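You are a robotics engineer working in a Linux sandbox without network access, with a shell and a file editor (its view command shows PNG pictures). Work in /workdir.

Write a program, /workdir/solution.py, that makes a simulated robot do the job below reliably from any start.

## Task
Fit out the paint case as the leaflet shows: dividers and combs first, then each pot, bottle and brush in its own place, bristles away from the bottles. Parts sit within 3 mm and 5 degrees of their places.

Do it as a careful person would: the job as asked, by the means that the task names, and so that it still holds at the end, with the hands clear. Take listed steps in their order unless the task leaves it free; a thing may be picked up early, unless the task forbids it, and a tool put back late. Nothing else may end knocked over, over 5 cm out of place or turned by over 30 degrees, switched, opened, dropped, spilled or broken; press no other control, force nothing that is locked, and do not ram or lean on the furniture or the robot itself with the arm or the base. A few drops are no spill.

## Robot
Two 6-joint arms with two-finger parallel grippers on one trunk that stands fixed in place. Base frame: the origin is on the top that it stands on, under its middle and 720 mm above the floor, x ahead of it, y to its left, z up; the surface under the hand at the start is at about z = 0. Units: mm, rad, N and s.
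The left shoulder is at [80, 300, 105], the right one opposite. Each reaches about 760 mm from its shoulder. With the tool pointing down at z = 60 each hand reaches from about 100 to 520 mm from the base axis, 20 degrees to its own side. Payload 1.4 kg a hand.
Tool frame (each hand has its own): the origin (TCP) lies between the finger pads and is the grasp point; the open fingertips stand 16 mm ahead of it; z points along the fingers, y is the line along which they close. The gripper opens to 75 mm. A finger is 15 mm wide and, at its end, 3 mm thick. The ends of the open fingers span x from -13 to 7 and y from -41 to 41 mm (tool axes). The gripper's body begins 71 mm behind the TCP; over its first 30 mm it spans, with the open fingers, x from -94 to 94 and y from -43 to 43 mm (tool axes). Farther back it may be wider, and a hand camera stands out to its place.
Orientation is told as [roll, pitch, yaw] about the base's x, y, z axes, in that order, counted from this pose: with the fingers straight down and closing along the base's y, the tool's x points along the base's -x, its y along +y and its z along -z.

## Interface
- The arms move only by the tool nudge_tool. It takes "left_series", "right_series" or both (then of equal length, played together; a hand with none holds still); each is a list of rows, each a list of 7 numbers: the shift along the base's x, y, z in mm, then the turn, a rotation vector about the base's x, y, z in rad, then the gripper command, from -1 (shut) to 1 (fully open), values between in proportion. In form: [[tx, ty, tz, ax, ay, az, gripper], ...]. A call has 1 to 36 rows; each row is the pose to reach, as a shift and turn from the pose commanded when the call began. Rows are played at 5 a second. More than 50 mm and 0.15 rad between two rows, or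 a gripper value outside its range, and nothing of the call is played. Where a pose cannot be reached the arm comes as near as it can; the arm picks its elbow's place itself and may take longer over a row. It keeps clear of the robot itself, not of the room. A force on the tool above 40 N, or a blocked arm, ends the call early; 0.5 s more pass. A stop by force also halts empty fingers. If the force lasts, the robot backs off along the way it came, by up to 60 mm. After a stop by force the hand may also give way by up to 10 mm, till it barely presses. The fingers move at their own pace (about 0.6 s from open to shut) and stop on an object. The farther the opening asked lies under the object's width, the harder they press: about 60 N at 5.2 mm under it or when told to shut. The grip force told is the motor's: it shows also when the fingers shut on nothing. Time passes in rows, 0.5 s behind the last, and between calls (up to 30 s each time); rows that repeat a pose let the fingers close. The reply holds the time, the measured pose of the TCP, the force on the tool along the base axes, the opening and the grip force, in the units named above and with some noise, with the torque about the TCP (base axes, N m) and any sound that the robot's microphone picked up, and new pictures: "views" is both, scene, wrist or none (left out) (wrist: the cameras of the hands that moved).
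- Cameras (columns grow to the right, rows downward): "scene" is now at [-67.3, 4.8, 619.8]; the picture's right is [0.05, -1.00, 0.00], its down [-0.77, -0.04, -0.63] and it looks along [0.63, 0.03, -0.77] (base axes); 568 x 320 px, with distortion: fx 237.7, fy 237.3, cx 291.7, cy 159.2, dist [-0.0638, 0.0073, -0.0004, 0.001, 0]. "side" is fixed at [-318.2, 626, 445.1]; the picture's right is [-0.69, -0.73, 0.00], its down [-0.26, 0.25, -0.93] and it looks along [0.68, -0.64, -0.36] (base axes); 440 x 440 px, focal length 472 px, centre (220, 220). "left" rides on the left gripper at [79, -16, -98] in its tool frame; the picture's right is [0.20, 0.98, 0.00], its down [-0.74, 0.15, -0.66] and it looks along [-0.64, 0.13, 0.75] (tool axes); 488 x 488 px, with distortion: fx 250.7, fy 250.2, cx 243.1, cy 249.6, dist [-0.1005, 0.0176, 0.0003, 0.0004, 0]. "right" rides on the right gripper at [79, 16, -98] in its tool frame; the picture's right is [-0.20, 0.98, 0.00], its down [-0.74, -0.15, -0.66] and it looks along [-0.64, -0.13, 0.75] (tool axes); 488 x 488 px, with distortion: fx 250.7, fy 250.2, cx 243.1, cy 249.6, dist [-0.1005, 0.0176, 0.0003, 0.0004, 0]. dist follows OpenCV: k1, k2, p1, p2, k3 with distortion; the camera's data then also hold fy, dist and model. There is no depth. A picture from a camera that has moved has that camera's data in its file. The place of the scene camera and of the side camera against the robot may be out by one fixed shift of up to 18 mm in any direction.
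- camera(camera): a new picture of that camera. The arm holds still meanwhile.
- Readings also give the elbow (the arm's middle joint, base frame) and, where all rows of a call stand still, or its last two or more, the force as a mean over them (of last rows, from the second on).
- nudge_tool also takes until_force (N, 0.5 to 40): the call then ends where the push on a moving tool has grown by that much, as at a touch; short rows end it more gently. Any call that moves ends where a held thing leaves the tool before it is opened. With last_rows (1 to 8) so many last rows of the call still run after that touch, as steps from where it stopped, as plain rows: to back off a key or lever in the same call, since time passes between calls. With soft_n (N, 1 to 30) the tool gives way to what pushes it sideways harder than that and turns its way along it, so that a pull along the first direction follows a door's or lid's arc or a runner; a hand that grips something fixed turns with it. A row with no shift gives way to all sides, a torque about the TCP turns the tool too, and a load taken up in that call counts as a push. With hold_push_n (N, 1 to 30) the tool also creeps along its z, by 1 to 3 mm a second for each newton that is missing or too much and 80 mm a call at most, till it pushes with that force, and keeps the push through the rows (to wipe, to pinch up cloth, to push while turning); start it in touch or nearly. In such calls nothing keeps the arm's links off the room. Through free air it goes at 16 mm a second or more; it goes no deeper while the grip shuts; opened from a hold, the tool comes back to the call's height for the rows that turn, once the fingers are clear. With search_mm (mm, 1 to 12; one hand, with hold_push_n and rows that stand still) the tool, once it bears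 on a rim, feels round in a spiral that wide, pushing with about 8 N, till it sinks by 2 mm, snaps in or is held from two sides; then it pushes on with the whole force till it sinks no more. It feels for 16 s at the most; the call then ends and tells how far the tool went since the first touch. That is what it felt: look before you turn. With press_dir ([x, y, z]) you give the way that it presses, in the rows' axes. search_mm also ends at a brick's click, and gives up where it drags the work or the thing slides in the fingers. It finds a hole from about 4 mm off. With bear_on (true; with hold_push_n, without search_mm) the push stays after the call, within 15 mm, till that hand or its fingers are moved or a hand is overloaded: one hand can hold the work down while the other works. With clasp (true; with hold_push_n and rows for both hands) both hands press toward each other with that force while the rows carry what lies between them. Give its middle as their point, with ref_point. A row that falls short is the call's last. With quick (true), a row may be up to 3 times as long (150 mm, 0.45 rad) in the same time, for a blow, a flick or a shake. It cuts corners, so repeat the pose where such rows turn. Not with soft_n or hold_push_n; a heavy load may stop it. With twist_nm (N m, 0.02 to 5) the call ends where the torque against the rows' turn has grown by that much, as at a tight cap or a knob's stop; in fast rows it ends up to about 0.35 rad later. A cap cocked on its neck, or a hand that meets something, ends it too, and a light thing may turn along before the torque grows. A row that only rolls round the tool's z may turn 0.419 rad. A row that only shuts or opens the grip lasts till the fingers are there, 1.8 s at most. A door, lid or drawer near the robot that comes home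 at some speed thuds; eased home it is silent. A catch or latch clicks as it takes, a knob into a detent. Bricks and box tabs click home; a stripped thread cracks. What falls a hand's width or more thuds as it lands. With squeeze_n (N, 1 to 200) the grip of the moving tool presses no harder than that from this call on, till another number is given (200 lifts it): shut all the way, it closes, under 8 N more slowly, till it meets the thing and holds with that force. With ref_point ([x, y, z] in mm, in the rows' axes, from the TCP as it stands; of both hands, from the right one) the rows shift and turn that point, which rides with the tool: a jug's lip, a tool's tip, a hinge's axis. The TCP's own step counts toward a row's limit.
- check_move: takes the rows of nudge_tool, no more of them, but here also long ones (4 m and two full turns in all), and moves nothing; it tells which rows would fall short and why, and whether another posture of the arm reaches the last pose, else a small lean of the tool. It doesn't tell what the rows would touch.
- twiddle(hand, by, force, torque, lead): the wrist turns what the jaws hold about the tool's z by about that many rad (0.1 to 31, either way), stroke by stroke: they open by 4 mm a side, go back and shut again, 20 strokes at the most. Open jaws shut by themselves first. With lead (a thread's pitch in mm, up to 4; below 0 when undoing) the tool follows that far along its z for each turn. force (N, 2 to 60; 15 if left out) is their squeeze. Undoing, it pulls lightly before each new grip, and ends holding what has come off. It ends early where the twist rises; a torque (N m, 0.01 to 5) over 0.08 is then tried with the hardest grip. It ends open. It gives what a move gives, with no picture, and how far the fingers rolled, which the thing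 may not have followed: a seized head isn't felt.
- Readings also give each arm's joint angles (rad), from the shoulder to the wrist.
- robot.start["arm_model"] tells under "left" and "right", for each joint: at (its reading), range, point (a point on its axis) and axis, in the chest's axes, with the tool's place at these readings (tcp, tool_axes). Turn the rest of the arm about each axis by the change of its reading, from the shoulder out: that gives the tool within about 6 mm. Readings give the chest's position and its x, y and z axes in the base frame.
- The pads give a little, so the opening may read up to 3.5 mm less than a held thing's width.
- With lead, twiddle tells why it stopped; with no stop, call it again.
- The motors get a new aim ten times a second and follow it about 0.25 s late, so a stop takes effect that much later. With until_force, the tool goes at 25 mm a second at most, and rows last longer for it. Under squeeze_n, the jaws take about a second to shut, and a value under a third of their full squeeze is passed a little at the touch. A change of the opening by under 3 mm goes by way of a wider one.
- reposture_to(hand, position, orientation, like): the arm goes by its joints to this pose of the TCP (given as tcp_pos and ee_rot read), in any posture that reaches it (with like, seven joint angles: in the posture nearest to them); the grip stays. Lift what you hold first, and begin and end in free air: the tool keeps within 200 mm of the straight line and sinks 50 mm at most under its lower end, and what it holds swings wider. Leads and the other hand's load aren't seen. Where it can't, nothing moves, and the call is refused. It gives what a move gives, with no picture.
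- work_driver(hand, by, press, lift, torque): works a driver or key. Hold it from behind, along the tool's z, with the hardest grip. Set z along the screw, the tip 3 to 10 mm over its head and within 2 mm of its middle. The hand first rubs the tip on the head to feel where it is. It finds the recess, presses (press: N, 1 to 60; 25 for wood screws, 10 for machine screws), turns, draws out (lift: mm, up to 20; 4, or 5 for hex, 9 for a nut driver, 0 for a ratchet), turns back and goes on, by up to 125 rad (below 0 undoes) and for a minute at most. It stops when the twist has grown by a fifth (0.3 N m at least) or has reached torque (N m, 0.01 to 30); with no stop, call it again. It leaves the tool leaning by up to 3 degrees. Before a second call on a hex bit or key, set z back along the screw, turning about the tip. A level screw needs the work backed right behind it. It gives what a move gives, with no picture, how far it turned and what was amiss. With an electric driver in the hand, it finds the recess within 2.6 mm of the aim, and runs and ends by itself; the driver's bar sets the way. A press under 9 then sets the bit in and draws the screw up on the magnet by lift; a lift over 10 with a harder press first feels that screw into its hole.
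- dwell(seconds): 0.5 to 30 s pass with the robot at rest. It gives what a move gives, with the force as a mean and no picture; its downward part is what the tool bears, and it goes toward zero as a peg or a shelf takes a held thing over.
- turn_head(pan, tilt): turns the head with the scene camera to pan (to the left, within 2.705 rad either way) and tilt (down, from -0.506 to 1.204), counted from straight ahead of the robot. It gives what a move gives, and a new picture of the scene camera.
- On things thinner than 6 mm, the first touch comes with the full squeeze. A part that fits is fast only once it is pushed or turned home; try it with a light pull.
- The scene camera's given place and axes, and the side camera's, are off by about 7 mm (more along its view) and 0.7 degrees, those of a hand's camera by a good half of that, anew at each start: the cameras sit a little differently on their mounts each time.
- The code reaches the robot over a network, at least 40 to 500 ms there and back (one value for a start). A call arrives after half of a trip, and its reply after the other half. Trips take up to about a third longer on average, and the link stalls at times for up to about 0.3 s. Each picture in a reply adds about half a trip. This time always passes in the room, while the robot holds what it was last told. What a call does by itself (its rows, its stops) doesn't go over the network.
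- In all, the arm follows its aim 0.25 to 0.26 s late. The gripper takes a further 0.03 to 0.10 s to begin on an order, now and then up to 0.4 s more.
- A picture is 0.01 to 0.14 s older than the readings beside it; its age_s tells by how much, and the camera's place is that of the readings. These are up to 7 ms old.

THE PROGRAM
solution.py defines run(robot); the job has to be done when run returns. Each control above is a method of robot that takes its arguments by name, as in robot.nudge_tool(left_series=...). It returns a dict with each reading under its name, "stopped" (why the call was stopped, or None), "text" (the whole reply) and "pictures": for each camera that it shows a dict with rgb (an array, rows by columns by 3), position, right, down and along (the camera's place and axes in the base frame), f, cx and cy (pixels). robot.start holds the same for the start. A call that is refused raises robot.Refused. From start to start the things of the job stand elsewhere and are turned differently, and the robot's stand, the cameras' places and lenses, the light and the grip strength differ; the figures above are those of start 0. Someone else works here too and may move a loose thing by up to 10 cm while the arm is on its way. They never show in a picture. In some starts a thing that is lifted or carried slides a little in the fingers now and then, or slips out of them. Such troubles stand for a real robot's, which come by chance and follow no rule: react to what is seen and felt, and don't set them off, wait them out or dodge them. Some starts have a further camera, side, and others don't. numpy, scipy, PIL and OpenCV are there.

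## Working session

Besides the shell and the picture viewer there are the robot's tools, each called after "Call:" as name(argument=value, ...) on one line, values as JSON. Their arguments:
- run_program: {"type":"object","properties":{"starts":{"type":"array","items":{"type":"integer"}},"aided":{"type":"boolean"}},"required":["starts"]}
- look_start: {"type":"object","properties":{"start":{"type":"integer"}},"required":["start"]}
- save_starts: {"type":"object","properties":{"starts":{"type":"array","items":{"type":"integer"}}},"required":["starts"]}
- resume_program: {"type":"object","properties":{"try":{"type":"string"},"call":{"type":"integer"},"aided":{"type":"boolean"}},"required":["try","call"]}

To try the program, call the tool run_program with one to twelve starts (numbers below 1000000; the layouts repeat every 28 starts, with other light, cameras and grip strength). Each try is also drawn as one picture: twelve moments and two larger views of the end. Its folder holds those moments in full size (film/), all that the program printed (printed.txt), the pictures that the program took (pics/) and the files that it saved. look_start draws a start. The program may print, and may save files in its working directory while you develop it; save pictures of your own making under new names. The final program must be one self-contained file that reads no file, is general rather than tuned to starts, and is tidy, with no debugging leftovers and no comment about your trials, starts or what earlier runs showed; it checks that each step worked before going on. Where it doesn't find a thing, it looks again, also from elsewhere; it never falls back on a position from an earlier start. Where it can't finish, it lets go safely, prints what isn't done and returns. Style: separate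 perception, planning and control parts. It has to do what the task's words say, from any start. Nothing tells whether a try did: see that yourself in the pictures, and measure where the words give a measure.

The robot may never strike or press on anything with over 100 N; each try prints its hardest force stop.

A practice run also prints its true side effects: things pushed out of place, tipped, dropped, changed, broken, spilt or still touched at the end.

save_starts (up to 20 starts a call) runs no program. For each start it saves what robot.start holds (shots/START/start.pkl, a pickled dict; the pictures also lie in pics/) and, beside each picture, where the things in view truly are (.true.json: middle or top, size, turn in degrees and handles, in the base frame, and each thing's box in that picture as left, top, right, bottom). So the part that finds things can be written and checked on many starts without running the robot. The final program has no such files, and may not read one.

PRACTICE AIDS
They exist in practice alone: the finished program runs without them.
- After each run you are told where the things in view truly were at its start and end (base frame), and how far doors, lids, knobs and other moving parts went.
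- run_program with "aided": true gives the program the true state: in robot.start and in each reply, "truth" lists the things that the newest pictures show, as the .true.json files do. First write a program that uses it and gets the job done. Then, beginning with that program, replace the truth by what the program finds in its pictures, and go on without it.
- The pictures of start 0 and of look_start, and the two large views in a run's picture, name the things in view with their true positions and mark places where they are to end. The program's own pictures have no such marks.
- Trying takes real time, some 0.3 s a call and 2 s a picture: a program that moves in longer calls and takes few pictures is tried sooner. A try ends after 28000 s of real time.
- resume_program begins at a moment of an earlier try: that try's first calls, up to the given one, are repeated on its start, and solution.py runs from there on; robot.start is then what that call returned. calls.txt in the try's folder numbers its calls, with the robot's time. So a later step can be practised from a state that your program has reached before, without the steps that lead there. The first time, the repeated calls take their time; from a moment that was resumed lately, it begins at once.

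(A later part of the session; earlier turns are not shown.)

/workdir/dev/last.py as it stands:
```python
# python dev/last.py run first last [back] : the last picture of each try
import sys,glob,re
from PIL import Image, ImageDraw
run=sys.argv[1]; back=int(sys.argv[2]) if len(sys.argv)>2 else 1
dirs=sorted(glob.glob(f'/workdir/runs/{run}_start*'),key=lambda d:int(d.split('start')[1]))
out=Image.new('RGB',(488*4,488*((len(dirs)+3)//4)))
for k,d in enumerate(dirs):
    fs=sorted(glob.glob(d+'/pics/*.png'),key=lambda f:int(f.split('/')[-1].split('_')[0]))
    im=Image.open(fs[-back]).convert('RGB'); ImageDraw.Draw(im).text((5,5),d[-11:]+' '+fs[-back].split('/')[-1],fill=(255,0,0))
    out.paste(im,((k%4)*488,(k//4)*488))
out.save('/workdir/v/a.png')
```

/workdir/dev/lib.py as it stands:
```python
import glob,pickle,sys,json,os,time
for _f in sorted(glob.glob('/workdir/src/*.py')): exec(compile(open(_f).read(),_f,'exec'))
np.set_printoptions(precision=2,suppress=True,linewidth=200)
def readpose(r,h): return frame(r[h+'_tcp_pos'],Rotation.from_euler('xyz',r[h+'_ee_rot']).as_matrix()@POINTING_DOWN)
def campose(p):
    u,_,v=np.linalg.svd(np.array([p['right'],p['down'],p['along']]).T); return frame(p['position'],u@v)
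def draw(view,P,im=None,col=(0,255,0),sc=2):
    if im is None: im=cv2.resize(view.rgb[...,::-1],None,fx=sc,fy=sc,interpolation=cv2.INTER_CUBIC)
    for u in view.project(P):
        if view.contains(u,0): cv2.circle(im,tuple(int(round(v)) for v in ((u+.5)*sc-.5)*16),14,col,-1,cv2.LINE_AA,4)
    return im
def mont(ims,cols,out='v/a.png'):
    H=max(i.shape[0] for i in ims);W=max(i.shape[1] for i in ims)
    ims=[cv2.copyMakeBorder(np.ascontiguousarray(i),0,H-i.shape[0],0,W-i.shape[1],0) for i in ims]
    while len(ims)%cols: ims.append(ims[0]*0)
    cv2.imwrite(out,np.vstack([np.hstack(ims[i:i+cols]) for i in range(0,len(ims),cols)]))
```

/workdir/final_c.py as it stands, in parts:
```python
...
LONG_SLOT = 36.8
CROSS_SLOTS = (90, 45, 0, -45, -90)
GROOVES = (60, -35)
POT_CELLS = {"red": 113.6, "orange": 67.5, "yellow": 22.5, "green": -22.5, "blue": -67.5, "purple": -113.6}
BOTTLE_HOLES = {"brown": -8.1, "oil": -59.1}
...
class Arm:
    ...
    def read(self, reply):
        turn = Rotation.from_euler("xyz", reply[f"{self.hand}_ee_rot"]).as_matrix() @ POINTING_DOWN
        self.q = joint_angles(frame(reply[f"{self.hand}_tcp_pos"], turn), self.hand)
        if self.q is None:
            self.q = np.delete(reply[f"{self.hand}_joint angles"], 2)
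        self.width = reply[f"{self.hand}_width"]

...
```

Call:
run_program(starts=[92,93,94,95,96,97,98,99,133,134])

```text
start 92: the program ran to its end; ended at 1294 s after 733 calls; force stops 0; side effects: none; picture: runs/047_start92/film.png
truly, at the start (base frame, mm): wooden paint case middle [378.0, 124.0, 22.0], turned -94.0 degrees; long divider middle [166.0, 121.0, 20.0], turned -96.0 degrees; short divider middle [434.0, 496.0, 20.0], turned -103.0 degrees; short divider middle [426.0, 461.0, 20.0], turned -103.0 degrees; short divider middle [418.0, 426.0, 20.0], turned -103.0 degrees; short divider middle [410.0, 391.0, 20.0], turned -103.0 degrees; short divider middle [402.0, 355.0, 20.0], turned -103.0 degrees; brush comb middle [220.0, 102.0, 15.0], turned -16.0 degrees; brush comb middle [266.0, -170.0, 15.0], turned 73.0 degrees; red paint pot middle [189.0, -83.0, 28.0], turned 48.0 degrees; orange paint pot middle [96.0, -41.0, 28.0], turned 178.0 degrees; yellow paint pot middle [276.0, -302.0, 28.0], turned 119.0 degrees; green paint pot middle [377.0, -273.0, 28.0], turned 147.0 degrees; blue paint pot middle [477.0, -232.0, 28.0], turned 71.0 degrees; purple paint pot middle [136.0, -149.0, 28.0], turned 107.0 degrees; oil bottle middle [253.0, -65.0, 37.0], turned 53.0 degrees
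truly, at the end (base frame, mm): wooden paint case middle [374.0, 126.0, 22.0], turned -93.0 degrees; long divider middle [411.0, 124.0, 27.0], turned 87.0 degrees; short divider middle [434.0, 213.0, 27.0], turned -92.0 degrees; short divider middle [432.0, 168.0, 27.0], turned -92.0 degrees; short divider middle [430.0, 123.0, 27.0], turned -92.0 degrees; short divider middle [428.0, 78.0, 27.0], turned -92.0 degrees; short divider middle [426.0, 33.0, 27.0], turned -92.0 degrees; brush comb middle [344.0, 188.0, 20.0], turned 88.0 degrees; brush comb middle [339.0, 93.0, 20.0], turned 87.0 degrees; red paint pot middle [441.0, 238.0, 40.0], turned 89.0 degrees; orange paint pot middle [440.0, 191.0, 40.0], turned 55.0 degrees; yellow paint pot middle [435.0, 146.0, 40.0], turned -139.0 degrees; green paint pot middle [436.0, 101.0, 40.0], turned -141.0 degrees; blue paint pot middle [433.0, 54.0, 40.0], turned 114.0 degrees; purple paint pot middle [432.0, 9.0, 40.0], turned 164.0 degrees; oil bottle middle [311.0, 18.0, 49.0], turned 50.0 degrees
Try 1: the long divider sticks.
Try 1: the comb 2 doesn't go in.
Try 1: the purple pot isn't in its place.
Try 2: the purple pot isn't in its place.
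Try 1: the black brush doesn't go in.
Try 1: the red brush isn't in its place.
The paint case is fitted out.

start 93: the program ran to its end; ended at 1264 s after 688 calls; force stops 0; side effects: none; picture: runs/047_start93/film.png
truly, at the start (base frame, mm): wooden paint case middle [381.0, 372.0, 22.0], turned -92.0 degrees; long divider middle [180.0, 386.0, 20.0], turned -88.0 degrees; short divider middle [446.0, 785.0, 20.0], turned -80.0 degrees; short divider middle [452.0, 749.0, 20.0], turned -80.0 degrees; short divider middle [459.0, 714.0, 20.0], turned -80.0 degrees; short divider middle [465.0, 678.0, 20.0], turned -80.0 degrees; short divider middle [472.0, 643.0, 20.0], turned -80.0 degrees; brush comb middle [242.0, 484.0, 15.0], turned 4.0 degrees; brush comb middle [256.0, 362.0, 15.0], turned 179.0 degrees; red paint pot middle [234.0, 248.0, 28.0], turned 175.0 degrees; orange paint pot middle [294.0, 131.0, 28.0], turned -83.0 degrees; yellow paint pot middle [234.0, -12.0, 28.0], turned 67.0 degrees; green paint pot middle [163.0, 179.0, 28.0], turned -90.0 degrees; blue paint pot middle [367.0, 124.0, 28.0], turned 148.0 degrees; purple paint pot middle [122.0, 409.0, 28.0], turned 123.0 degrees; oil bottle middle [433.0, 131.0, 37.0], turned -36.0 degrees
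truly, at the end (base frame, mm): wooden paint case middle [382.0, 372.0, 22.0], turned -92.0 degrees; long divider middle [418.0, 370.0, 27.0], turned 88.0 degrees; short divider middle [440.0, 460.0, 27.0], turned -91.0 degrees; short divider middle [438.0, 415.0, 27.0], turned -91.0 degrees; short divider middle [437.0, 370.0, 27.0], turned -91.0 degrees; short divider middle [436.0, 325.0, 27.0], turned -91.0 degrees; short divider middle [435.0, 279.0, 27.0], turned -91.0 degrees; brush comb middle [347.0, 337.0, 20.0], turned -92.0 degrees; brush comb middle [351.0, 433.0, 20.0], turned 88.0 degrees; red paint pot middle [447.0, 485.0, 40.0], turned 115.0 degrees; orange paint pot middle [444.0, 437.0, 40.0], turned -98.0 degrees; yellow paint pot middle [444.0, 392.0, 40.0], turned -173.0 degrees; green paint pot middle [443.0, 349.0, 40.0], turned -30.0 degrees; blue paint pot middle [441.0, 302.0, 40.0], turned -122.0 degrees; purple paint pot middle [440.0, 257.0, 40.0], turned -132.0 degrees; oil bottle middle [320.0, 263.0, 49.0], turned 39.0 degrees
Try 1: the comb 1 wasn't gripped.
The paint case is fitted out.

start 94: the program ran to its end; ended at 1187 s after 605 calls; force stops 0; side effects: none; picture: runs/047_start94/film.png
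truly, at the start (base frame, mm): wooden paint case middle [363.0, -46.0, 22.0], turned -91.0 degrees; long divider middle [172.0, -87.0, 20.0], turned -106.0 degrees; short divider middle [510.0, 327.0, 20.0], turned -120.0 degrees; short divider middle [492.0, 296.0, 20.0], turned -120.0 degrees; short divider middle [474.0, 265.0, 20.0], turned -120.0 degrees; short divider middle [456.0, 234.0, 20.0], turned -120.0 degrees; short divider middle [437.0, 203.0, 20.0], turned -120.0 degrees; brush comb middle [240.0, 20.0, 15.0], turned 0.0 degrees; red paint pot middle [274.0, -292.0, 28.0], turned 43.0 degrees; orange paint pot middle [491.0, -454.0, 28.0], turned 132.0 degrees; yellow paint pot middle [408.0, -264.0, 28.0], turned 96.0 degrees; blue paint pot middle [44.0, -127.0, 28.0], turned -26.0 degrees; purple paint pot middle [392.0, -366.0, 28.0], turned -57.0 degrees; oil bottle middle [179.0, -262.0, 37.0], turned 14.0 degrees; varnish bottle middle [456.0, -383.0, 37.0], turned -17.0 degrees; red round brush middle [274.0, 216.0, 19.0], turned -92.0 degrees
truly, at the end (base frame, mm): wooden paint case middle [363.0, -46.0, 22.0], turned -91.0 degrees; long divider middle [400.0, -48.0, 27.0], turned -91.0 degrees; short divider middle [420.0, 42.0, 27.0], turned -91.0 degrees; short divider middle [419.0, -3.0, 27.0], turned -91.0 degrees; short divider middle [418.0, -48.0, 27.0], turned -91.0 degrees; short divider middle [417.0, -93.0, 27.0], turned -91.0 degrees; short divider middle [416.0, -138.0, 27.0], turned -91.0 degrees; brush comb middle [329.0, -81.0, 20.0], turned -91.0 degrees; brush comb middle [331.0, 14.0, 20.0], turned 89.0 degrees; red paint pot middle [427.0, 67.0, 40.0], turned 57.0 degrees; orange paint pot middle [426.0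, 19.0, 40.0], turned -154.0 degrees; yellow paint pot middle [426.0, -25.0, 40.0], turned 171.0 degrees; green paint pot middle [424.0, -71.0, 40.0], turned 84.0 degrees; blue paint pot middle [423.0, -117.0, 40.0], turned -117.0 degrees; purple paint pot middle [423.0, -161.0, 40.0], turned 2.0 degrees; oil bottle middle [302.0, -157.0, 49.0], turned 175.0 degrees
The paint case is fitted out.

start 95: the program ran to its end; ended at 1241 s after 765 calls; force stops 0; side effects: none; picture: runs/047_start95/film.png
truly, at the start (base frame, mm): wooden paint case middle [385.0, -154.0, 22.0], turned -89.0 degrees; long divider middle [183.0, -204.0, 20.0], turned -86.0 degrees; short divider middle [405.0, 225.0, 20.0], turned -93.0 degrees; short divider middle [403.0, 189.0, 20.0], turned -93.0 degrees; short divider middle [401.0, 153.0, 20.0], turned -93.0 degrees; short divider middle [399.0, 117.0, 20.0], turned -93.0 degrees; short divider middle [397.0, 81.0, 20.0], turned -93.0 degrees; brush comb middle [243.0, -40.0, 15.0], turned 5.0 degrees; brush comb middle [233.0, -214.0, 15.0], turned 8.0 degrees; red paint pot middle [238.0, -299.0, 28.0], turned 2.0 degrees; orange paint pot middle [150.0, -443.0, 28.0], turned 75.0 degrees; yellow paint pot middle [108.0, -150.0, 28.0], turned -140.0 degrees; green paint pot middle [266.0, -426.0, 28.0], turned 155.0 degrees; blue paint pot middle [364.0, -528.0, 28.0], turned -9.0 degrees; purple paint pot middle [500.0, -415.0, 28.0], turned 132.0 degrees; oil bottle middle [176.0, -520.0, 37.0], turned -145.0 degrees
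truly, at the end (base frame, mm): wooden paint case middle [385.0, -155.0, 22.0], turned -89.0 degrees; long divider middle [422.0, -154.0, 27.0], turned 91.0 degrees; short divider middle [439.0, -64.0, 27.0], turned -89.0 degrees; short divider middle [440.0, -109.0, 27.0], turned -89.0 degrees; short divider middle [440.0, -154.0, 27.0], turned -89.0 degrees; short divider middle [441.0, -199.0, 27.0], turned -89.0 degrees; short divider middle [441.0, -244.0, 27.0], turned -89.0 degrees; brush comb middle [351.0, -95.0, 20.0], turned -89.0 degrees; brush comb middle [353.0, -190.0, 20.0], turned -89.0 degrees; red paint pot middle [445.0, -41.0, 40.0], turned 48.0 degrees; orange paint pot middle [444.0, -86.0, 40.0], turned 136.0 degrees; yellow paint pot middle [446.0, -133.0, 40.0], turned 160.0 degrees; green paint pot middle [447.0, -177.0, 40.0], turned -99.0 degrees; blue paint pot middle [448.0, -221.0, 40.0], turned 82.0 degrees; purple paint pot middle [448.0, -267.0, 40.0], turned -152.0 degrees; oil bottle middle [328.0, -267.0, 49.0], turned -25.0 degrees
Try 1: the right arm can't reach.
Try 1: the right arm can't reach.
The paint case is fitted out.

start 96: the program ran to its end; ended at 1365 s after 857 calls; force stops 0; side effects: none; picture: runs/047_start96/film.png
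truly, at the start (base frame, mm): wooden paint case middle [371.0, 0.0, 22.0], turned -90.0 degrees; long divider middle [156.0, -43.0, 20.0], turned -93.0 degrees; short divider middle [489.0, 371.0, 20.0], turned -97.0 degrees; short divider middle [485.0, 335.0, 20.0], turned -97.0 degrees; short divider middle [481.0, 300.0, 20.0], turned -97.0 degrees; short divider middle [476.0, 264.0, 20.0], turned -97.0 degrees; short divider middle [472.0, 228.0, 20.0], turned -97.0 degrees; brush comb middle [253.0, 9.0, 15.0], turned -1.0 degrees; brush comb middle [42.0, -103.0, 15.0], turned -9.0 degrees; red paint pot middle [294.0, -347.0, 28.0], turned 163.0 degrees; orange paint pot middle [227.0, -180.0, 28.0], turned -87.0 degrees; yellow paint pot middle [208.0, -403.0, 28.0], turned 15.0 degrees; green paint pot middle [171.0, -240.0, 28.0], turned -62.0 degrees; blue paint pot middle [164.0, -328.0, 28.0], turned 153.0 degrees; purple paint pot middle [339.0, -283.0, 28.0], turned -160.0 degrees; oil bottle middle [459.0, -208.0, 37.0], turned -179.0 degrees
truly, at the end (base frame, mm): wooden paint case middle [373.0, -1.0, 22.0], turned -90.0 degrees; long divider middle [410.0, -1.0, 27.0], turned -90.0 degrees; short divider middle [428.0, 89.0, 27.0], turned -90.0 degrees; short divider middle [428.0, 44.0, 27.0], turned -90.0 degrees; short divider middle [429.0, -1.0, 27.0], turned -90.0 degrees; short divider middle [429.0, -46.0, 27.0], turned -89.0 degrees; short divider middle [429.0, -91.0, 27.0], turned -89.0 degrees; brush comb middle [340.0, 60.0, 20.0], turned 90.0 degrees; brush comb middle [340.0, -36.0, 20.0], turned -90.0 degrees; red paint pot middle [435.0, 112.0, 40.0], turned -168.0 degrees; orange paint pot middle [435.0, 67.0, 40.0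], turned -173.0 degrees; yellow paint pot middle [436.0, 21.0, 40.0], turned 45.0 degrees; green paint pot middle [436.0, -23.0, 40.0], turned -92.0 degrees; blue paint pot middle [433.0, -69.0, 40.0], turned 153.0 degrees; purple paint pot middle [435.0, -113.0, 40.0], turned -100.0 degrees; oil bottle middle [315.0, -110.0, 49.0], turned -150.0 degrees
Try 1: the red pot isn't in its place.
Try 2: the red pot isn't in its place.
Try 1: the left arm was stopped: stopped in row 9 (left hand): the held thing left the tool; the commanded pose is now the measured one.
The orange pot slipped out of the fingers.
Try 1: the green pot isn't in its place.
The paint case is fitted out.

start 97: the program ran to its end; ended at 1080 s after 593 calls; force stops 0; side effects: none; picture: runs/047_start97/film.png
truly, at the start (base frame, mm): wooden paint case middle [376.0, 218.0, 22.0], turned -91.0 degrees; long divider middle [199.0, 182.0, 20.0], turned -90.0 degrees; short divider middle [446.0, 590.0, 20.0], turned -77.0 degrees; short divider middle [455.0, 555.0, 20.0], turned -77.0 degrees; short divider middle [463.0, 520.0, 20.0], turned -77.0 degrees; short divider middle [471.0, 485.0, 20.0], turned -77.0 degrees; short divider middle [479.0, 450.0, 20.0], turned -77.0 degrees; brush comb middle [227.0, 328.0, 15.0], turned 2.0 degrees; brush comb middle [366.0, -3.0, 15.0], turned 59.0 degrees; red paint pot middle [142.0, -200.0, 28.0], turned 138.0 degrees; orange paint pot middle [378.0, -117.0, 28.0], turned -154.0 degrees; yellow paint pot middle [131.0, -124.0, 28.0], turned -99.0 degrees; green paint pot middle [283.0, -47.0, 28.0], turned -90.0 degrees; blue paint pot middle [96.0, 57.0, 28.0], turned 106.0 degrees; purple paint pot middle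 [284.0, -142.0, 28.0], turned -87.0 degrees; oil bottle middle [121.0, -63.0, 37.0], turned 47.0 degrees
truly, at the end (base frame, mm): wooden paint case middle [376.0, 218.0, 22.0], turned -91.0 degrees; long divider middle [413.0, 218.0, 27.0], turned -91.0 degrees; short divider middle [433.0, 308.0, 27.0], turned -91.0 degrees; short divider middle [432.0, 263.0, 27.0], turned -91.0 degrees; short divider middle [431.0, 218.0, 27.0], turned -91.0 degrees; short divider middle [431.0, 173.0, 27.0], turned -91.0 degrees; short divider middle [430.0, 128.0, 27.0], turned -91.0 degrees; brush comb middle [344.0, 279.0, 20.0], turned -91.0 degrees; brush comb middle [342.0, 184.0, 20.0], turned 89.0 degrees; red paint pot middle [441.0, 331.0, 40.0], turned -117.0 degrees; orange paint pot middle [438.0, 287.0, 40.0], turned -169.0 degrees; yellow paint pot middle [439.0, 241.0, 40.0], turned -54.0 degrees; green paint pot middle [438.0, 194.0, 40.0], turned -76.0 degrees; blue paint pot middle [437.0, 150.0, 40.0], turned 165.0 degrees; purple paint pot middle [436.0, 105.0, 40.0], turned -42.0 degrees; oil bottle middle [316.0, 109.0, 49.0], turned -28.0 degrees
The paint case is fitted out.

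start 98: the program ran to its end; ended at 1362 s after 813 calls; force stops 0; side effects: none; picture: runs/047_start98/film.png
truly, at the start (base frame, mm): wooden paint case middle [372.0, 33.0, 22.0], turned -88.0 degrees; long divider middle [188.0, 50.0, 20.0], turned -90.0 degrees; short divider middle [442.0, 450.0, 20.0], turned -110.0 degrees; short divider middle [430.0, 416.0, 20.0], turned -110.0 degrees; short divider middle [417.0, 382.0, 20.0], turned -110.0 degrees; short divider middle [405.0, 349.0, 20.0], turned -110.0 degrees; short divider middle [392.0, 315.0, 20.0], turned -110.0 degrees; brush comb middle [238.0, 102.0, 15.0], turned -1.0 degrees; brush comb middle [70.0, 83.0, 15.0], turned 65.0 degrees; red paint pot middle [228.0, -112.0, 28.0], turned 103.0 degrees; orange paint pot middle [519.0, -235.0, 28.0], turned -84.0 degrees; yellow paint pot middle [100.0, -88.0, 28.0], turned -55.0 degrees; green paint pot middle [163.0, -170.0, 28.0], turned -33.0 degrees; blue paint pot middle [296.0, -177.0, 28.0], turned -65.0 degrees; purple paint pot middle [174.0, -304.0, 28.0], turned 161.0 degrees; oil bottle middle [377.0, -337.0, 37.0], turned 179.0 degrees
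truly, at the end (base frame, mm): wooden paint case middle [366.0, 30.0, 22.0], turned -90.0 degrees; long divider middle [403.0, 30.0, 27.0], turned -90.0 degrees; short divider middle [421.0, 120.0, 27.0], turned -90.0 degrees; short divider middle [422.0, 76.0, 27.0], turned -90.0 degrees; short divider middle [421.0, 30.0, 27.0], turned -90.0 degrees; short divider middle [422.0, -15.0, 27.0], turned -89.0 degrees; short divider middle [423.0, -60.0, 27.0], turned -90.0 degrees; brush comb middle [333.0, -5.0, 20.0], turned -90.0 degrees; brush comb middle [332.0, 90.0, 20.0], turned 91.0 degrees; red paint pot middle [428.0, 146.0, 40.0], turned 118.0 degrees; orange paint pot middle [430.0, 99.0, 40.0], turned -23.0 degrees; yellow paint pot middle [429.0, 53.0, 40.0], turned 20.0 degrees; green paint pot middle [429.0, 7.0, 40.0], turned 45.0 degrees; blue paint pot middle [430.0, -36.0, 40.0], turned -35.0 degrees; purple paint pot middle [429.0, -84.0, 40.0], turned 148.0 degrees; oil bottle middle [309.0, -81.0, 49.0], turned -121.0 degrees
Try 1: the long divider doesn't go in.
Try 2: the right arm can't reach.
Try 3: the long divider doesn't go in.
Try 4: the long divider doesn't go in.
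Try 1: the green pot isn't in its place.
Try 2: the green pot isn't in its place.
The paint case is fitted out.

start 99: the program ran to its end; ended at 1051 s after 622 calls; force stops 0; side effects: none; picture: runs/047_start99/film.png
truly, at the start (base frame, mm): wooden paint case middle [366.0, 215.0, 22.0], turned -94.0 degrees; long divider middle [167.0, 206.0, 20.0], turned -106.0 degrees; short divider middle [430.0, 560.0, 20.0], turned -106.0 degrees; short divider middle [420.0, 525.0, 20.0], turned -106.0 degrees; short divider middle [411.0, 490.0, 20.0], turned -106.0 degrees; short divider middle [401.0, 456.0, 20.0], turned -106.0 degrees; short divider middle [391.0, 421.0, 20.0], turned -106.0 degrees; brush comb middle [232.0, 260.0, 15.0], turned 176.0 degrees; brush comb middle [233.0, 138.0, 15.0], turned 6.0 degrees; red paint pot middle [308.0, 20.0, 28.0], turned 110.0 degrees; orange paint pot middle [66.0, 153.0, 28.0], turned 122.0 degrees; yellow paint pot middle [129.0, -64.0, 28.0], turned -164.0 degrees; green paint pot middle [339.0, -87.0, 28.0], turned 64.0 degrees; blue paint pot middle [265.0, -97.0, 28.0], turned 79.0 degrees; purple paint pot middle [223.0, -179.0, 28.0], turned 132.0 degrees; oil bottle middle [372.0, -21.0, 37.0], turned -142.0 degrees
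truly, at the end (base frame, mm): wooden paint case middle [366.0, 215.0, 22.0], turned -94.0 degrees; long divider middle [403.0, 213.0, 27.0], turned -94.0 degrees; short divider middle [428.0, 301.0, 27.0], turned -94.0 degrees; short divider middle [425.0, 256.0, 27.0], turned -94.0 degrees; short divider middle [421.0, 212.0, 27.0], turned -94.0 degrees; short divider middle [418.0, 166.0, 27.0], turned -94.0 degrees; short divider middle [416.0, 121.0, 27.0], turned -94.0 degrees; brush comb middle [331.0, 182.0, 20.0], turned -94.0 degrees; brush comb middle [337.0, 277.0, 20.0], turned 86.0 degrees; red paint pot middle [436.0, 325.0, 40.0], turned 121.0 degrees; orange paint pot middle [432.0, 278.0, 40.0], turned -18.0 degrees; yellow paint pot middle [430.0, 233.0, 40.0], turned -153.0 degrees; green paint pot middle [427.0, 190.0, 40.0], turned 45.0 degrees; blue paint pot middle [423.0, 146.0, 40.0], turned 60.0 degrees; purple paint pot middle [421.0, 98.0, 40.0], turned -157.0 degrees; oil bottle middle [301.0, 110.0, 49.0], turned -147.0 degrees
Try 1: the orange pot isn't in its place.
Try 1: the purple pot isn't in its place.
The paint case is fitted out.

start 133: the program ran to its end; ended at 1335 s after 772 calls; force stops 0; side effects: none; picture: runs/047_start133/film.png
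truly, at the start (base frame, mm): wooden paint case middle [372.0, 222.0, 22.0], turned -90.0 degrees; long divider middle [190.0, 184.0, 20.0], turned -89.0 degrees; short divider middle [448.0, 581.0, 20.0], turned -84.0 degrees; short divider middle [452.0, 545.0, 20.0], turned -84.0 degrees; short divider middle [456.0, 510.0, 20.0], turned -84.0 degrees; short divider middle [460.0, 474.0, 20.0], turned -84.0 degrees; short divider middle [464.0, 438.0, 20.0], turned -84.0 degrees; brush comb middle [239.0, 245.0, 15.0], turned 174.0 degrees; brush comb middle [86.0, 129.0, 15.0], turned -19.0 degrees; red paint pot middle [361.0, -126.0, 28.0], turned -33.0 degrees; orange paint pot middle [317.0, 19.0, 28.0], turned 21.0 degrees; yellow paint pot middle [91.0, -140.0, 28.0], turned -85.0 degrees; green paint pot middle [102.0, -35.0, 28.0], turned 94.0 degrees; blue paint pot middle [385.0, -38.0, 28.0], turned 38.0 degrees; purple paint pot middle [265.0, -51.0, 28.0], turned -3.0 degrees; oil bottle middle [237.0, 89.0, 37.0], turned 43.0 degrees
truly, at the end (base frame, mm): wooden paint case middle [372.0, 222.0, 22.0], turned -90.0 degrees; long divider middle [409.0, 222.0, 27.0], turned -90.0 degrees; short divider middle [428.0, 312.0, 27.0], turned -90.0 degrees; short divider middle [428.0, 267.0, 27.0], turned -90.0 degrees; short divider middle [428.0, 222.0, 27.0], turned -90.0 degrees; short divider middle [428.0, 178.0, 27.0], turned -90.0 degrees; short divider middle [428.0, 133.0, 27.0], turned -90.0 degrees; brush comb middle [339.0, 282.0, 20.0], turned -90.0 degrees; brush comb middle [339.0, 186.0, 20.0], turned 90.0 degrees; red paint pot middle [435.0, 337.0, 40.0], turned -32.0 degrees; orange paint pot middle [433.0, 290.0, 40.0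], turned 21.0 degrees; yellow paint pot middle [435.0, 246.0, 40.0], turned -40.0 degrees; green paint pot middle [433.0, 201.0, 40.0], turned 169.0 degrees; blue paint pot middle [434.0, 154.0, 40.0], turned 53.0 degrees; purple paint pot middle [433.0, 109.0, 40.0], turned 12.0 degrees; oil bottle middle [314.0, 112.0, 49.0], turned 28.0 degrees
Try 1: the long divider sticks.
Try 1: the blue pot isn't in its place.
Try 1: the purple pot isn't in its place.
Try 2: the right arm was stopped: stopped in row 1 (right hand): the held thing left the tool; the commanded pose is now the measured one.
The purple pot slipped out of the fingers.
Try 3: the purple pot isn't in its place.
Try 1: the red brush isn't in its place.
The paint case is fitted out.

start 134: the program ran to its end; ended at 1054 s after 587 calls; force stops 0; side effects: none; picture: runs/047_start134/film.png
truly, at the start (base frame, mm): wooden paint case middle [385.0, 155.0, 22.0], turned -91.0 degrees; long divider middle [194.0, 120.0, 20.0], turned -94.0 degrees; short divider middle [400.0, 519.0, 20.0], turned -78.0 degrees; short divider middle [408.0, 484.0, 20.0], turned -78.0 degrees; short divider middle [416.0, 449.0, 20.0], turned -78.0 degrees; short divider middle [423.0, 414.0, 20.0], turned -78.0 degrees; short divider middle [431.0, 379.0, 20.0], turned -78.0 degrees; brush comb middle [331.0, 378.0, 15.0], turned 5.0 degrees; brush comb middle [157.0, -88.0, 15.0], turned -100.0 degrees; red paint pot middle [247.0, -118.0, 28.0], turned -68.0 degrees; orange paint pot middle [337.0, -219.0, 28.0], turned -42.0 degrees; yellow paint pot middle [60.0, 113.0, 28.0], turned -48.0 degrees; green paint pot middle [571.0, -173.0, 28.0], turned -95.0 degrees; blue paint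 pot middle [506.0, -133.0, 28.0], turned -46.0 degrees; purple paint pot middle [372.0, -110.0, 28.0], turned -151.0 degrees; oil bottle middle [143.0, -18.0, 37.0], turned -152.0 degrees
truly, at the end (base frame, mm): wooden paint case middle [384.0, 156.0, 22.0], turned -90.0 degrees; long divider middle [421.0, 156.0, 27.0], turned -90.0 degrees; short divider middle [440.0, 246.0, 27.0], turned -91.0 degrees; short divider middle [440.0, 201.0, 27.0], turned -91.0 degrees; short divider middle [440.0, 156.0, 27.0], turned -90.0 degrees; short divider middle [439.0, 111.0, 27.0], turned -90.0 degrees; short divider middle [439.0, 66.0, 27.0], turned -90.0 degrees; brush comb middle [351.0, 216.0, 20.0], turned -90.0 degrees; brush comb middle [351.0, 121.0, 20.0], turned -90.0 degrees; red paint pot middle [446.0, 269.0, 40.0], turned -21.0 degrees; orange paint pot middle [447.0, 225.0, 40.0], turned -41.0 degrees; yellow paint pot middle [447.0, 179.0, 40.0], turned 42.0 degrees; green paint pot middle [446.0, 133.0, 40.0], turned -51.0 degrees; blue paint pot middle [447.0, 88.0, 40.0], turned -42.0 degrees; purple paint pot middle [445.0, 41.0, 40.0], turned -121.0 degrees; oil bottle middle [325.0, 45.0, 49.0], turned 148.0 degrees
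Try 1: the right arm was stopped: stopped in row 2 (right hand): the held thing left the tool; the commanded pose is now the measured one.
The blue pot slipped out of the fingers.
The paint case is fitted out.
```

```bash
cd /workdir && export OMP_NUM_THREADS=1 && head -2 dev/ends43.txt; cat dev/ends.py; cat > dev/ends47.py <<'EOF'
exec(open('dev/lib.py').read())
D={92:"374 126 411 124 434 213 432 168 430 123 428 78 426 33 344 188 339 93 441 238 440 191 435 146 436 101 433 54 432 9 311 18",
93:"382 372 418 370 440 460 438 415 437 370 436 325 435 279 351 433 347 337 447 485 444 437 444 392 443 349 441 302 440 257 320 263",
94:"363 -46 400 -48 420 42 419 -3 418 -48 417 -93 416 -138 331 14 329 -81 427 67 426 19 426 -25 424 -71 423 -117 423 -161 302 -157",
95:"385 -155 422 -154 439 -64 440 -109 440 -154 441 -199 441 -244 351 -95 353 -190 445 -41 444 -86 446 -133 447 -177 448 -221 448 -267 328 -267",
96:"373 -1 410 -1 428 89 428 44 429 -1 429 -46 429 -91 340 60 340 -36 435 112 435 67 436 21 436 -23 433 -69 435 -113 315 -110",
97:"376 218 413 218 433 308 432 263 431 218 431 173 430 128 344 279 342 184 441 331 438 287 439 241 438 194 437 150 436 105 316 109",
98:"366 30 403 30 421 120 422 76 421 30 422 -15 423 -60 332 90 333 -5 428 146 430 99 429 53 429 7 430 -36 429 -84 309 -81",
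99:"366 215 403 213 428 301 425 256 421 212 418 166 416 121 337 277 331 182 436 325 432 278 430 233 427 190 423 146 421 98 301 110",
133:"372 222 409 222 428 312 428 267 428 222 428 178 428 133 339 282 339 186 435 337 433 290 435 246 433 201 434 154 433 109 314 112",
134:"384 156 421 156 440 246 440 201 440 156 439 111 439 66 351 216 351 121 446 269 447 225 447 179 446 133 447 88 445 41 325 45"}
M=np.array([(0,0),(LONG_SLOT,0)]+[(LONG_SLOT+18.5,y) for y in sorted(CROSS_SLOTS)[::-1]]+[(-33,y) for y in sorted(GROOVES)[::-1]]+[(62.1,y) for y in POT_CELLS.values()]+[(BOTTLE_HOLES['oil'],-111)])@(1,1j)
for s,t in D.items():
    P=np.array(t.split(),float).reshape(-1,2)@(1,1j); a,b=M[:9].mean(),P[:9].mean(); r=np.sum((P[:9]-b)*np.conj(M[:9]-a)); r/=abs(r)
    e=abs((P-b)/r+a-M); print(s,'tight %.1f'%e[1:9].max(),'pots',e[9:15].round(1),'oil %.1f'%e[15])
EOF
python dev/ends47.py; python dev/last.py 047; cmp solution.py final_c.py && cmp solution.py runs/047_start92/solution.py && echo same; grep -n "open(\|pickle\|imwrite\|truth" solution.py | head
```

```text
64: 377 128 -94 | 413 125 | 437 214 435 169 431 124 429 79 427 34 | 347 190 341 95 | 445 238 444 193 438 145 437 99 433 56 433 10 | 312 21
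65: 380 371 -93 | 417 369 | 439 458 437 413 435 368 433 323 431 278 | 345 337 350 432 | 446 481 446 435 442 391 440 346 438 302 436 254 | 317 263
# usage: ends.py file ; lines: start: case x y yaw | long | 5 shorts | 2 combs | 6 pots | oil  (x y pairs)
import sys, numpy as np
from scipy.optimize import least_squares
for line in open(sys.argv[1]):
    if not line.strip(): continue
    s, rest = line.split(':'); v = np.array(rest.replace('|', ' ').split(), float); c, p = v[:3], v[3:].reshape(-1, 2)
    shorts = p[1:6][np.argsort(-p[1:6, 1])]; combs = p[6:8][np.argsort(-p[6:8, 1])]; p = np.vstack([p[:1], shorts, combs, p[8:]])
    nom = np.array([(36.8, 0), *[(55.3, y) for y in (90, 45, 0, -45, -90)], (-33, 60), (-33, -35), *[(62.1, y) for y in (113.6, 67.5, 22.5, -22.5, -67.5, -113.6)], (-59.1, -111)])
    def err(k):
        R = np.array([[np.cos(k[2]), -np.sin(k[2])], [np.sin(k[2]), np.cos(k[2])]]); return (p - k[:2]) @ R - nom
    tight = [*range(8), 14]
    k = least_squares(lambda k: np.r_[err(k)[tight].ravel(), 1.5 * (k[:2] - c[:2]), 1.5 * (np.degrees(k[2]) - c[2] - 90)], [*c[:2], 0]).x
    e = np.linalg.norm(err(k), axis=1)
    print(s, 'tight max %.1f' % e[tight].max(), 'pots', e[8:14].round(1), 'dx', err(k)[8:14, 0].round(1), 'dy', err(k)[8:14, 1].round(1))
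92 tight 0.9 pots [1.9 0.8 2.6 0.9 1.5 1.2] oil 1.0
93 tight 1.1 pots [1.8 1.9 0.5 1.9 0.8 1. ] oil 0.9
94 tight 0.6 pots [1.6 0.6 0.9 0.5 1.4 1. ] oil 1.1
95 tight 0.6 pots [1.  2.3 1.8 0.7 0.4 0.7] oil 0.9
96 tight 1.0 pots [0.8 0.3 1.  0.7 2.5 1.5] oil 2.2
97 tight 0.6 pots [1.3 2.1 0.9 1.2 0.3 1. ] oil 0.8
98 tight 1.1 pots [2.1 2.5 0.9 1.  1.6 0.8] oil 1.2
99 tight 0.9 pots [0.9 0.8 0.4 1.7 2.7 0.6] oil 2.1
133 tight 1.1 pots [1.5 1.3 1.4 2.  1.  1.9] oil 1.2
134 tight 0.5 pots [0.8 1.7 0.9 0.4 1.  1.6] oil 0.4
same
```

View /workdir/v/a.png

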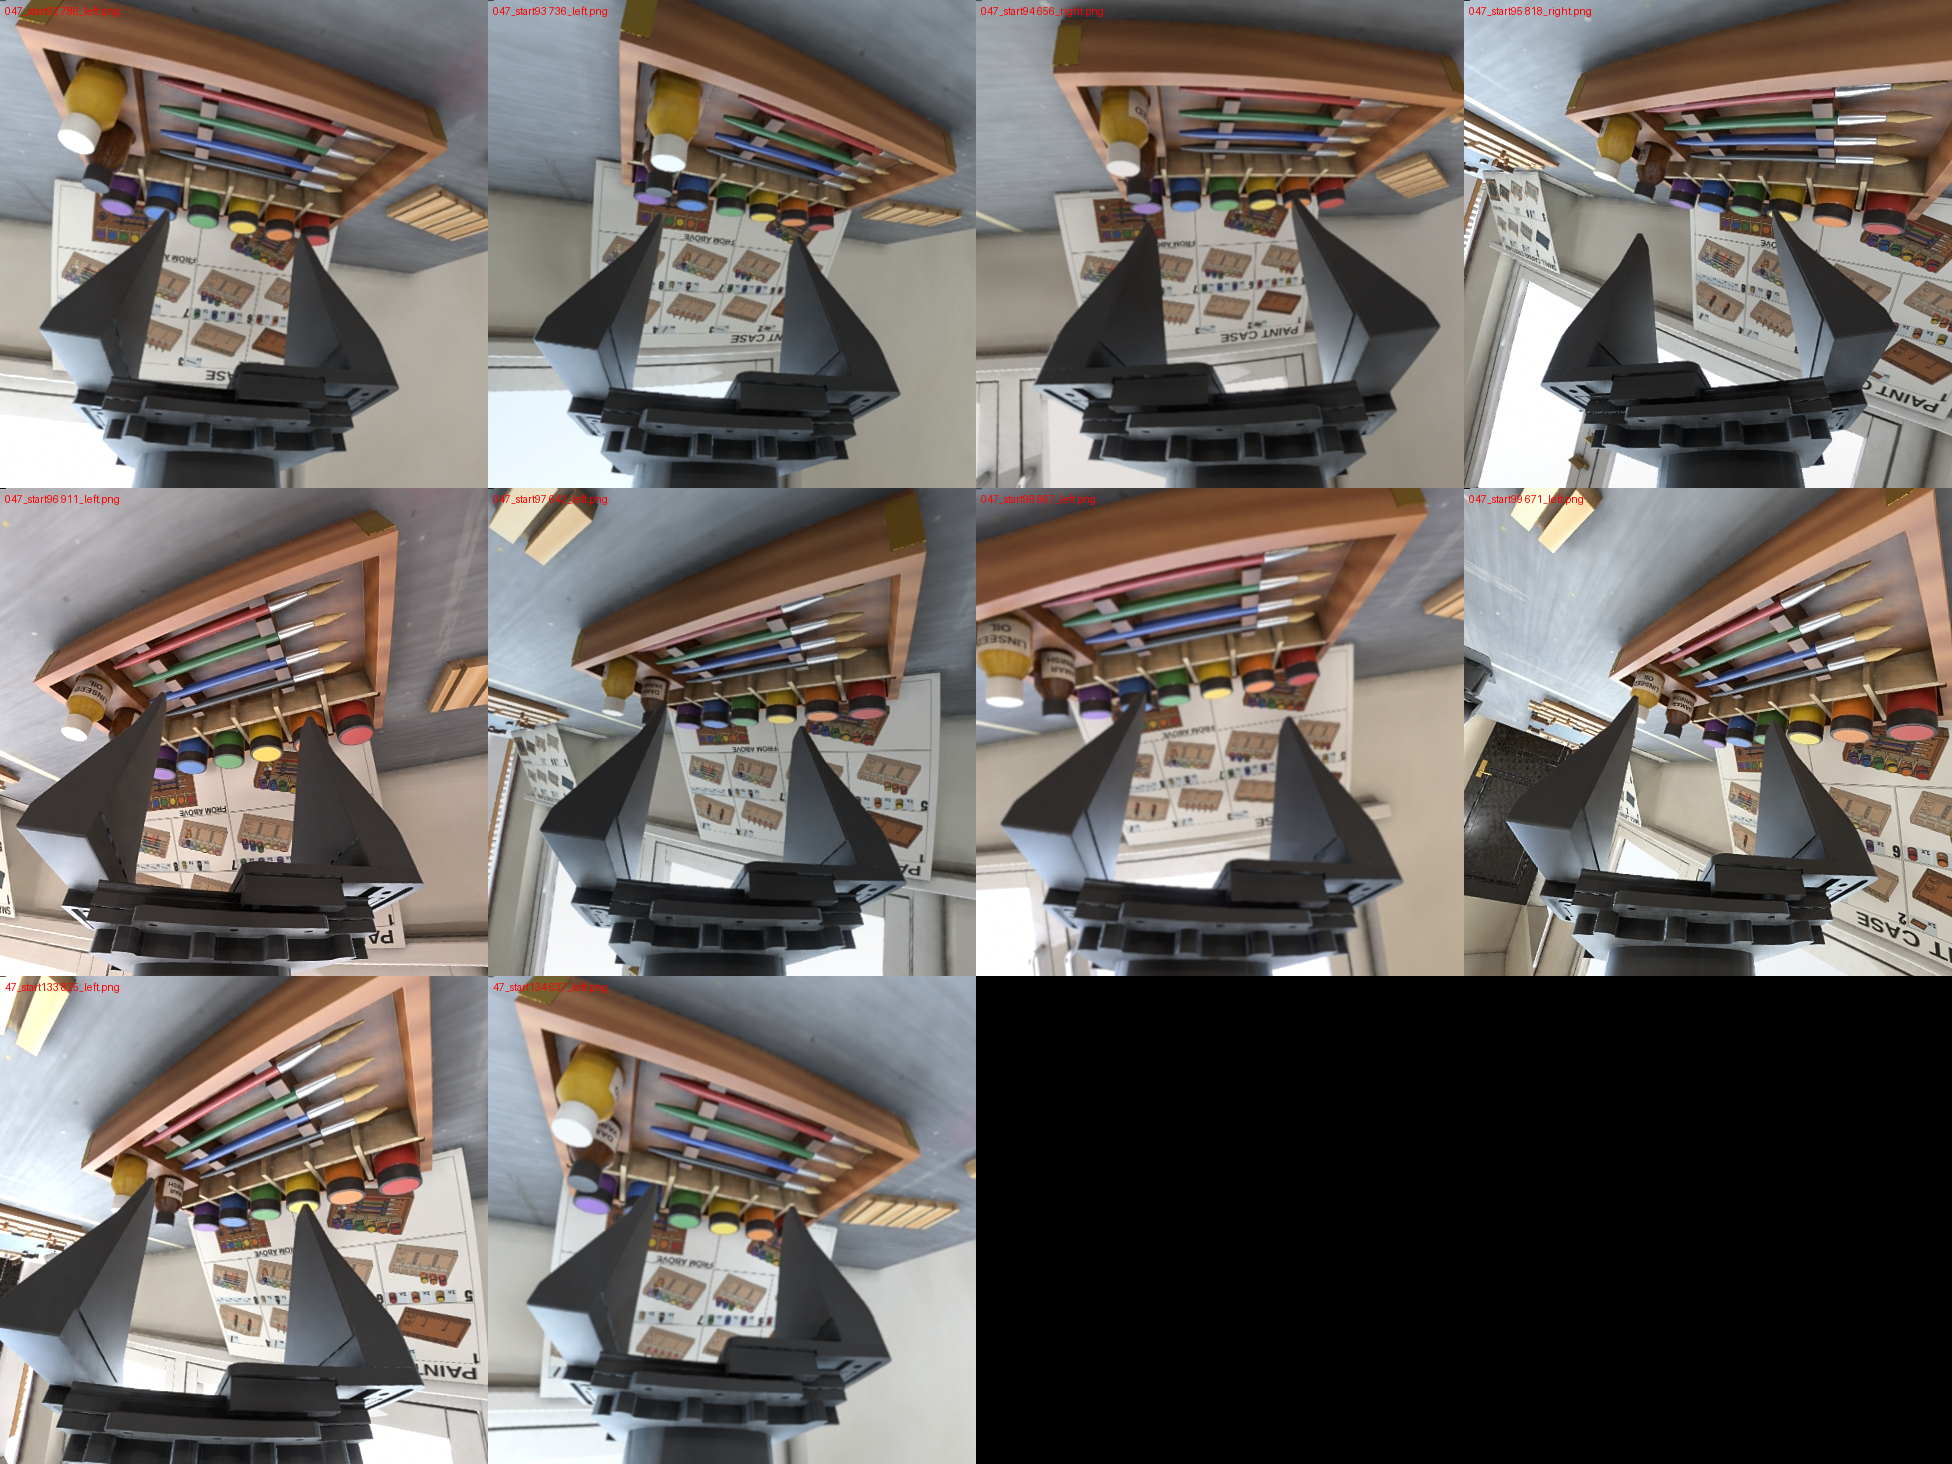

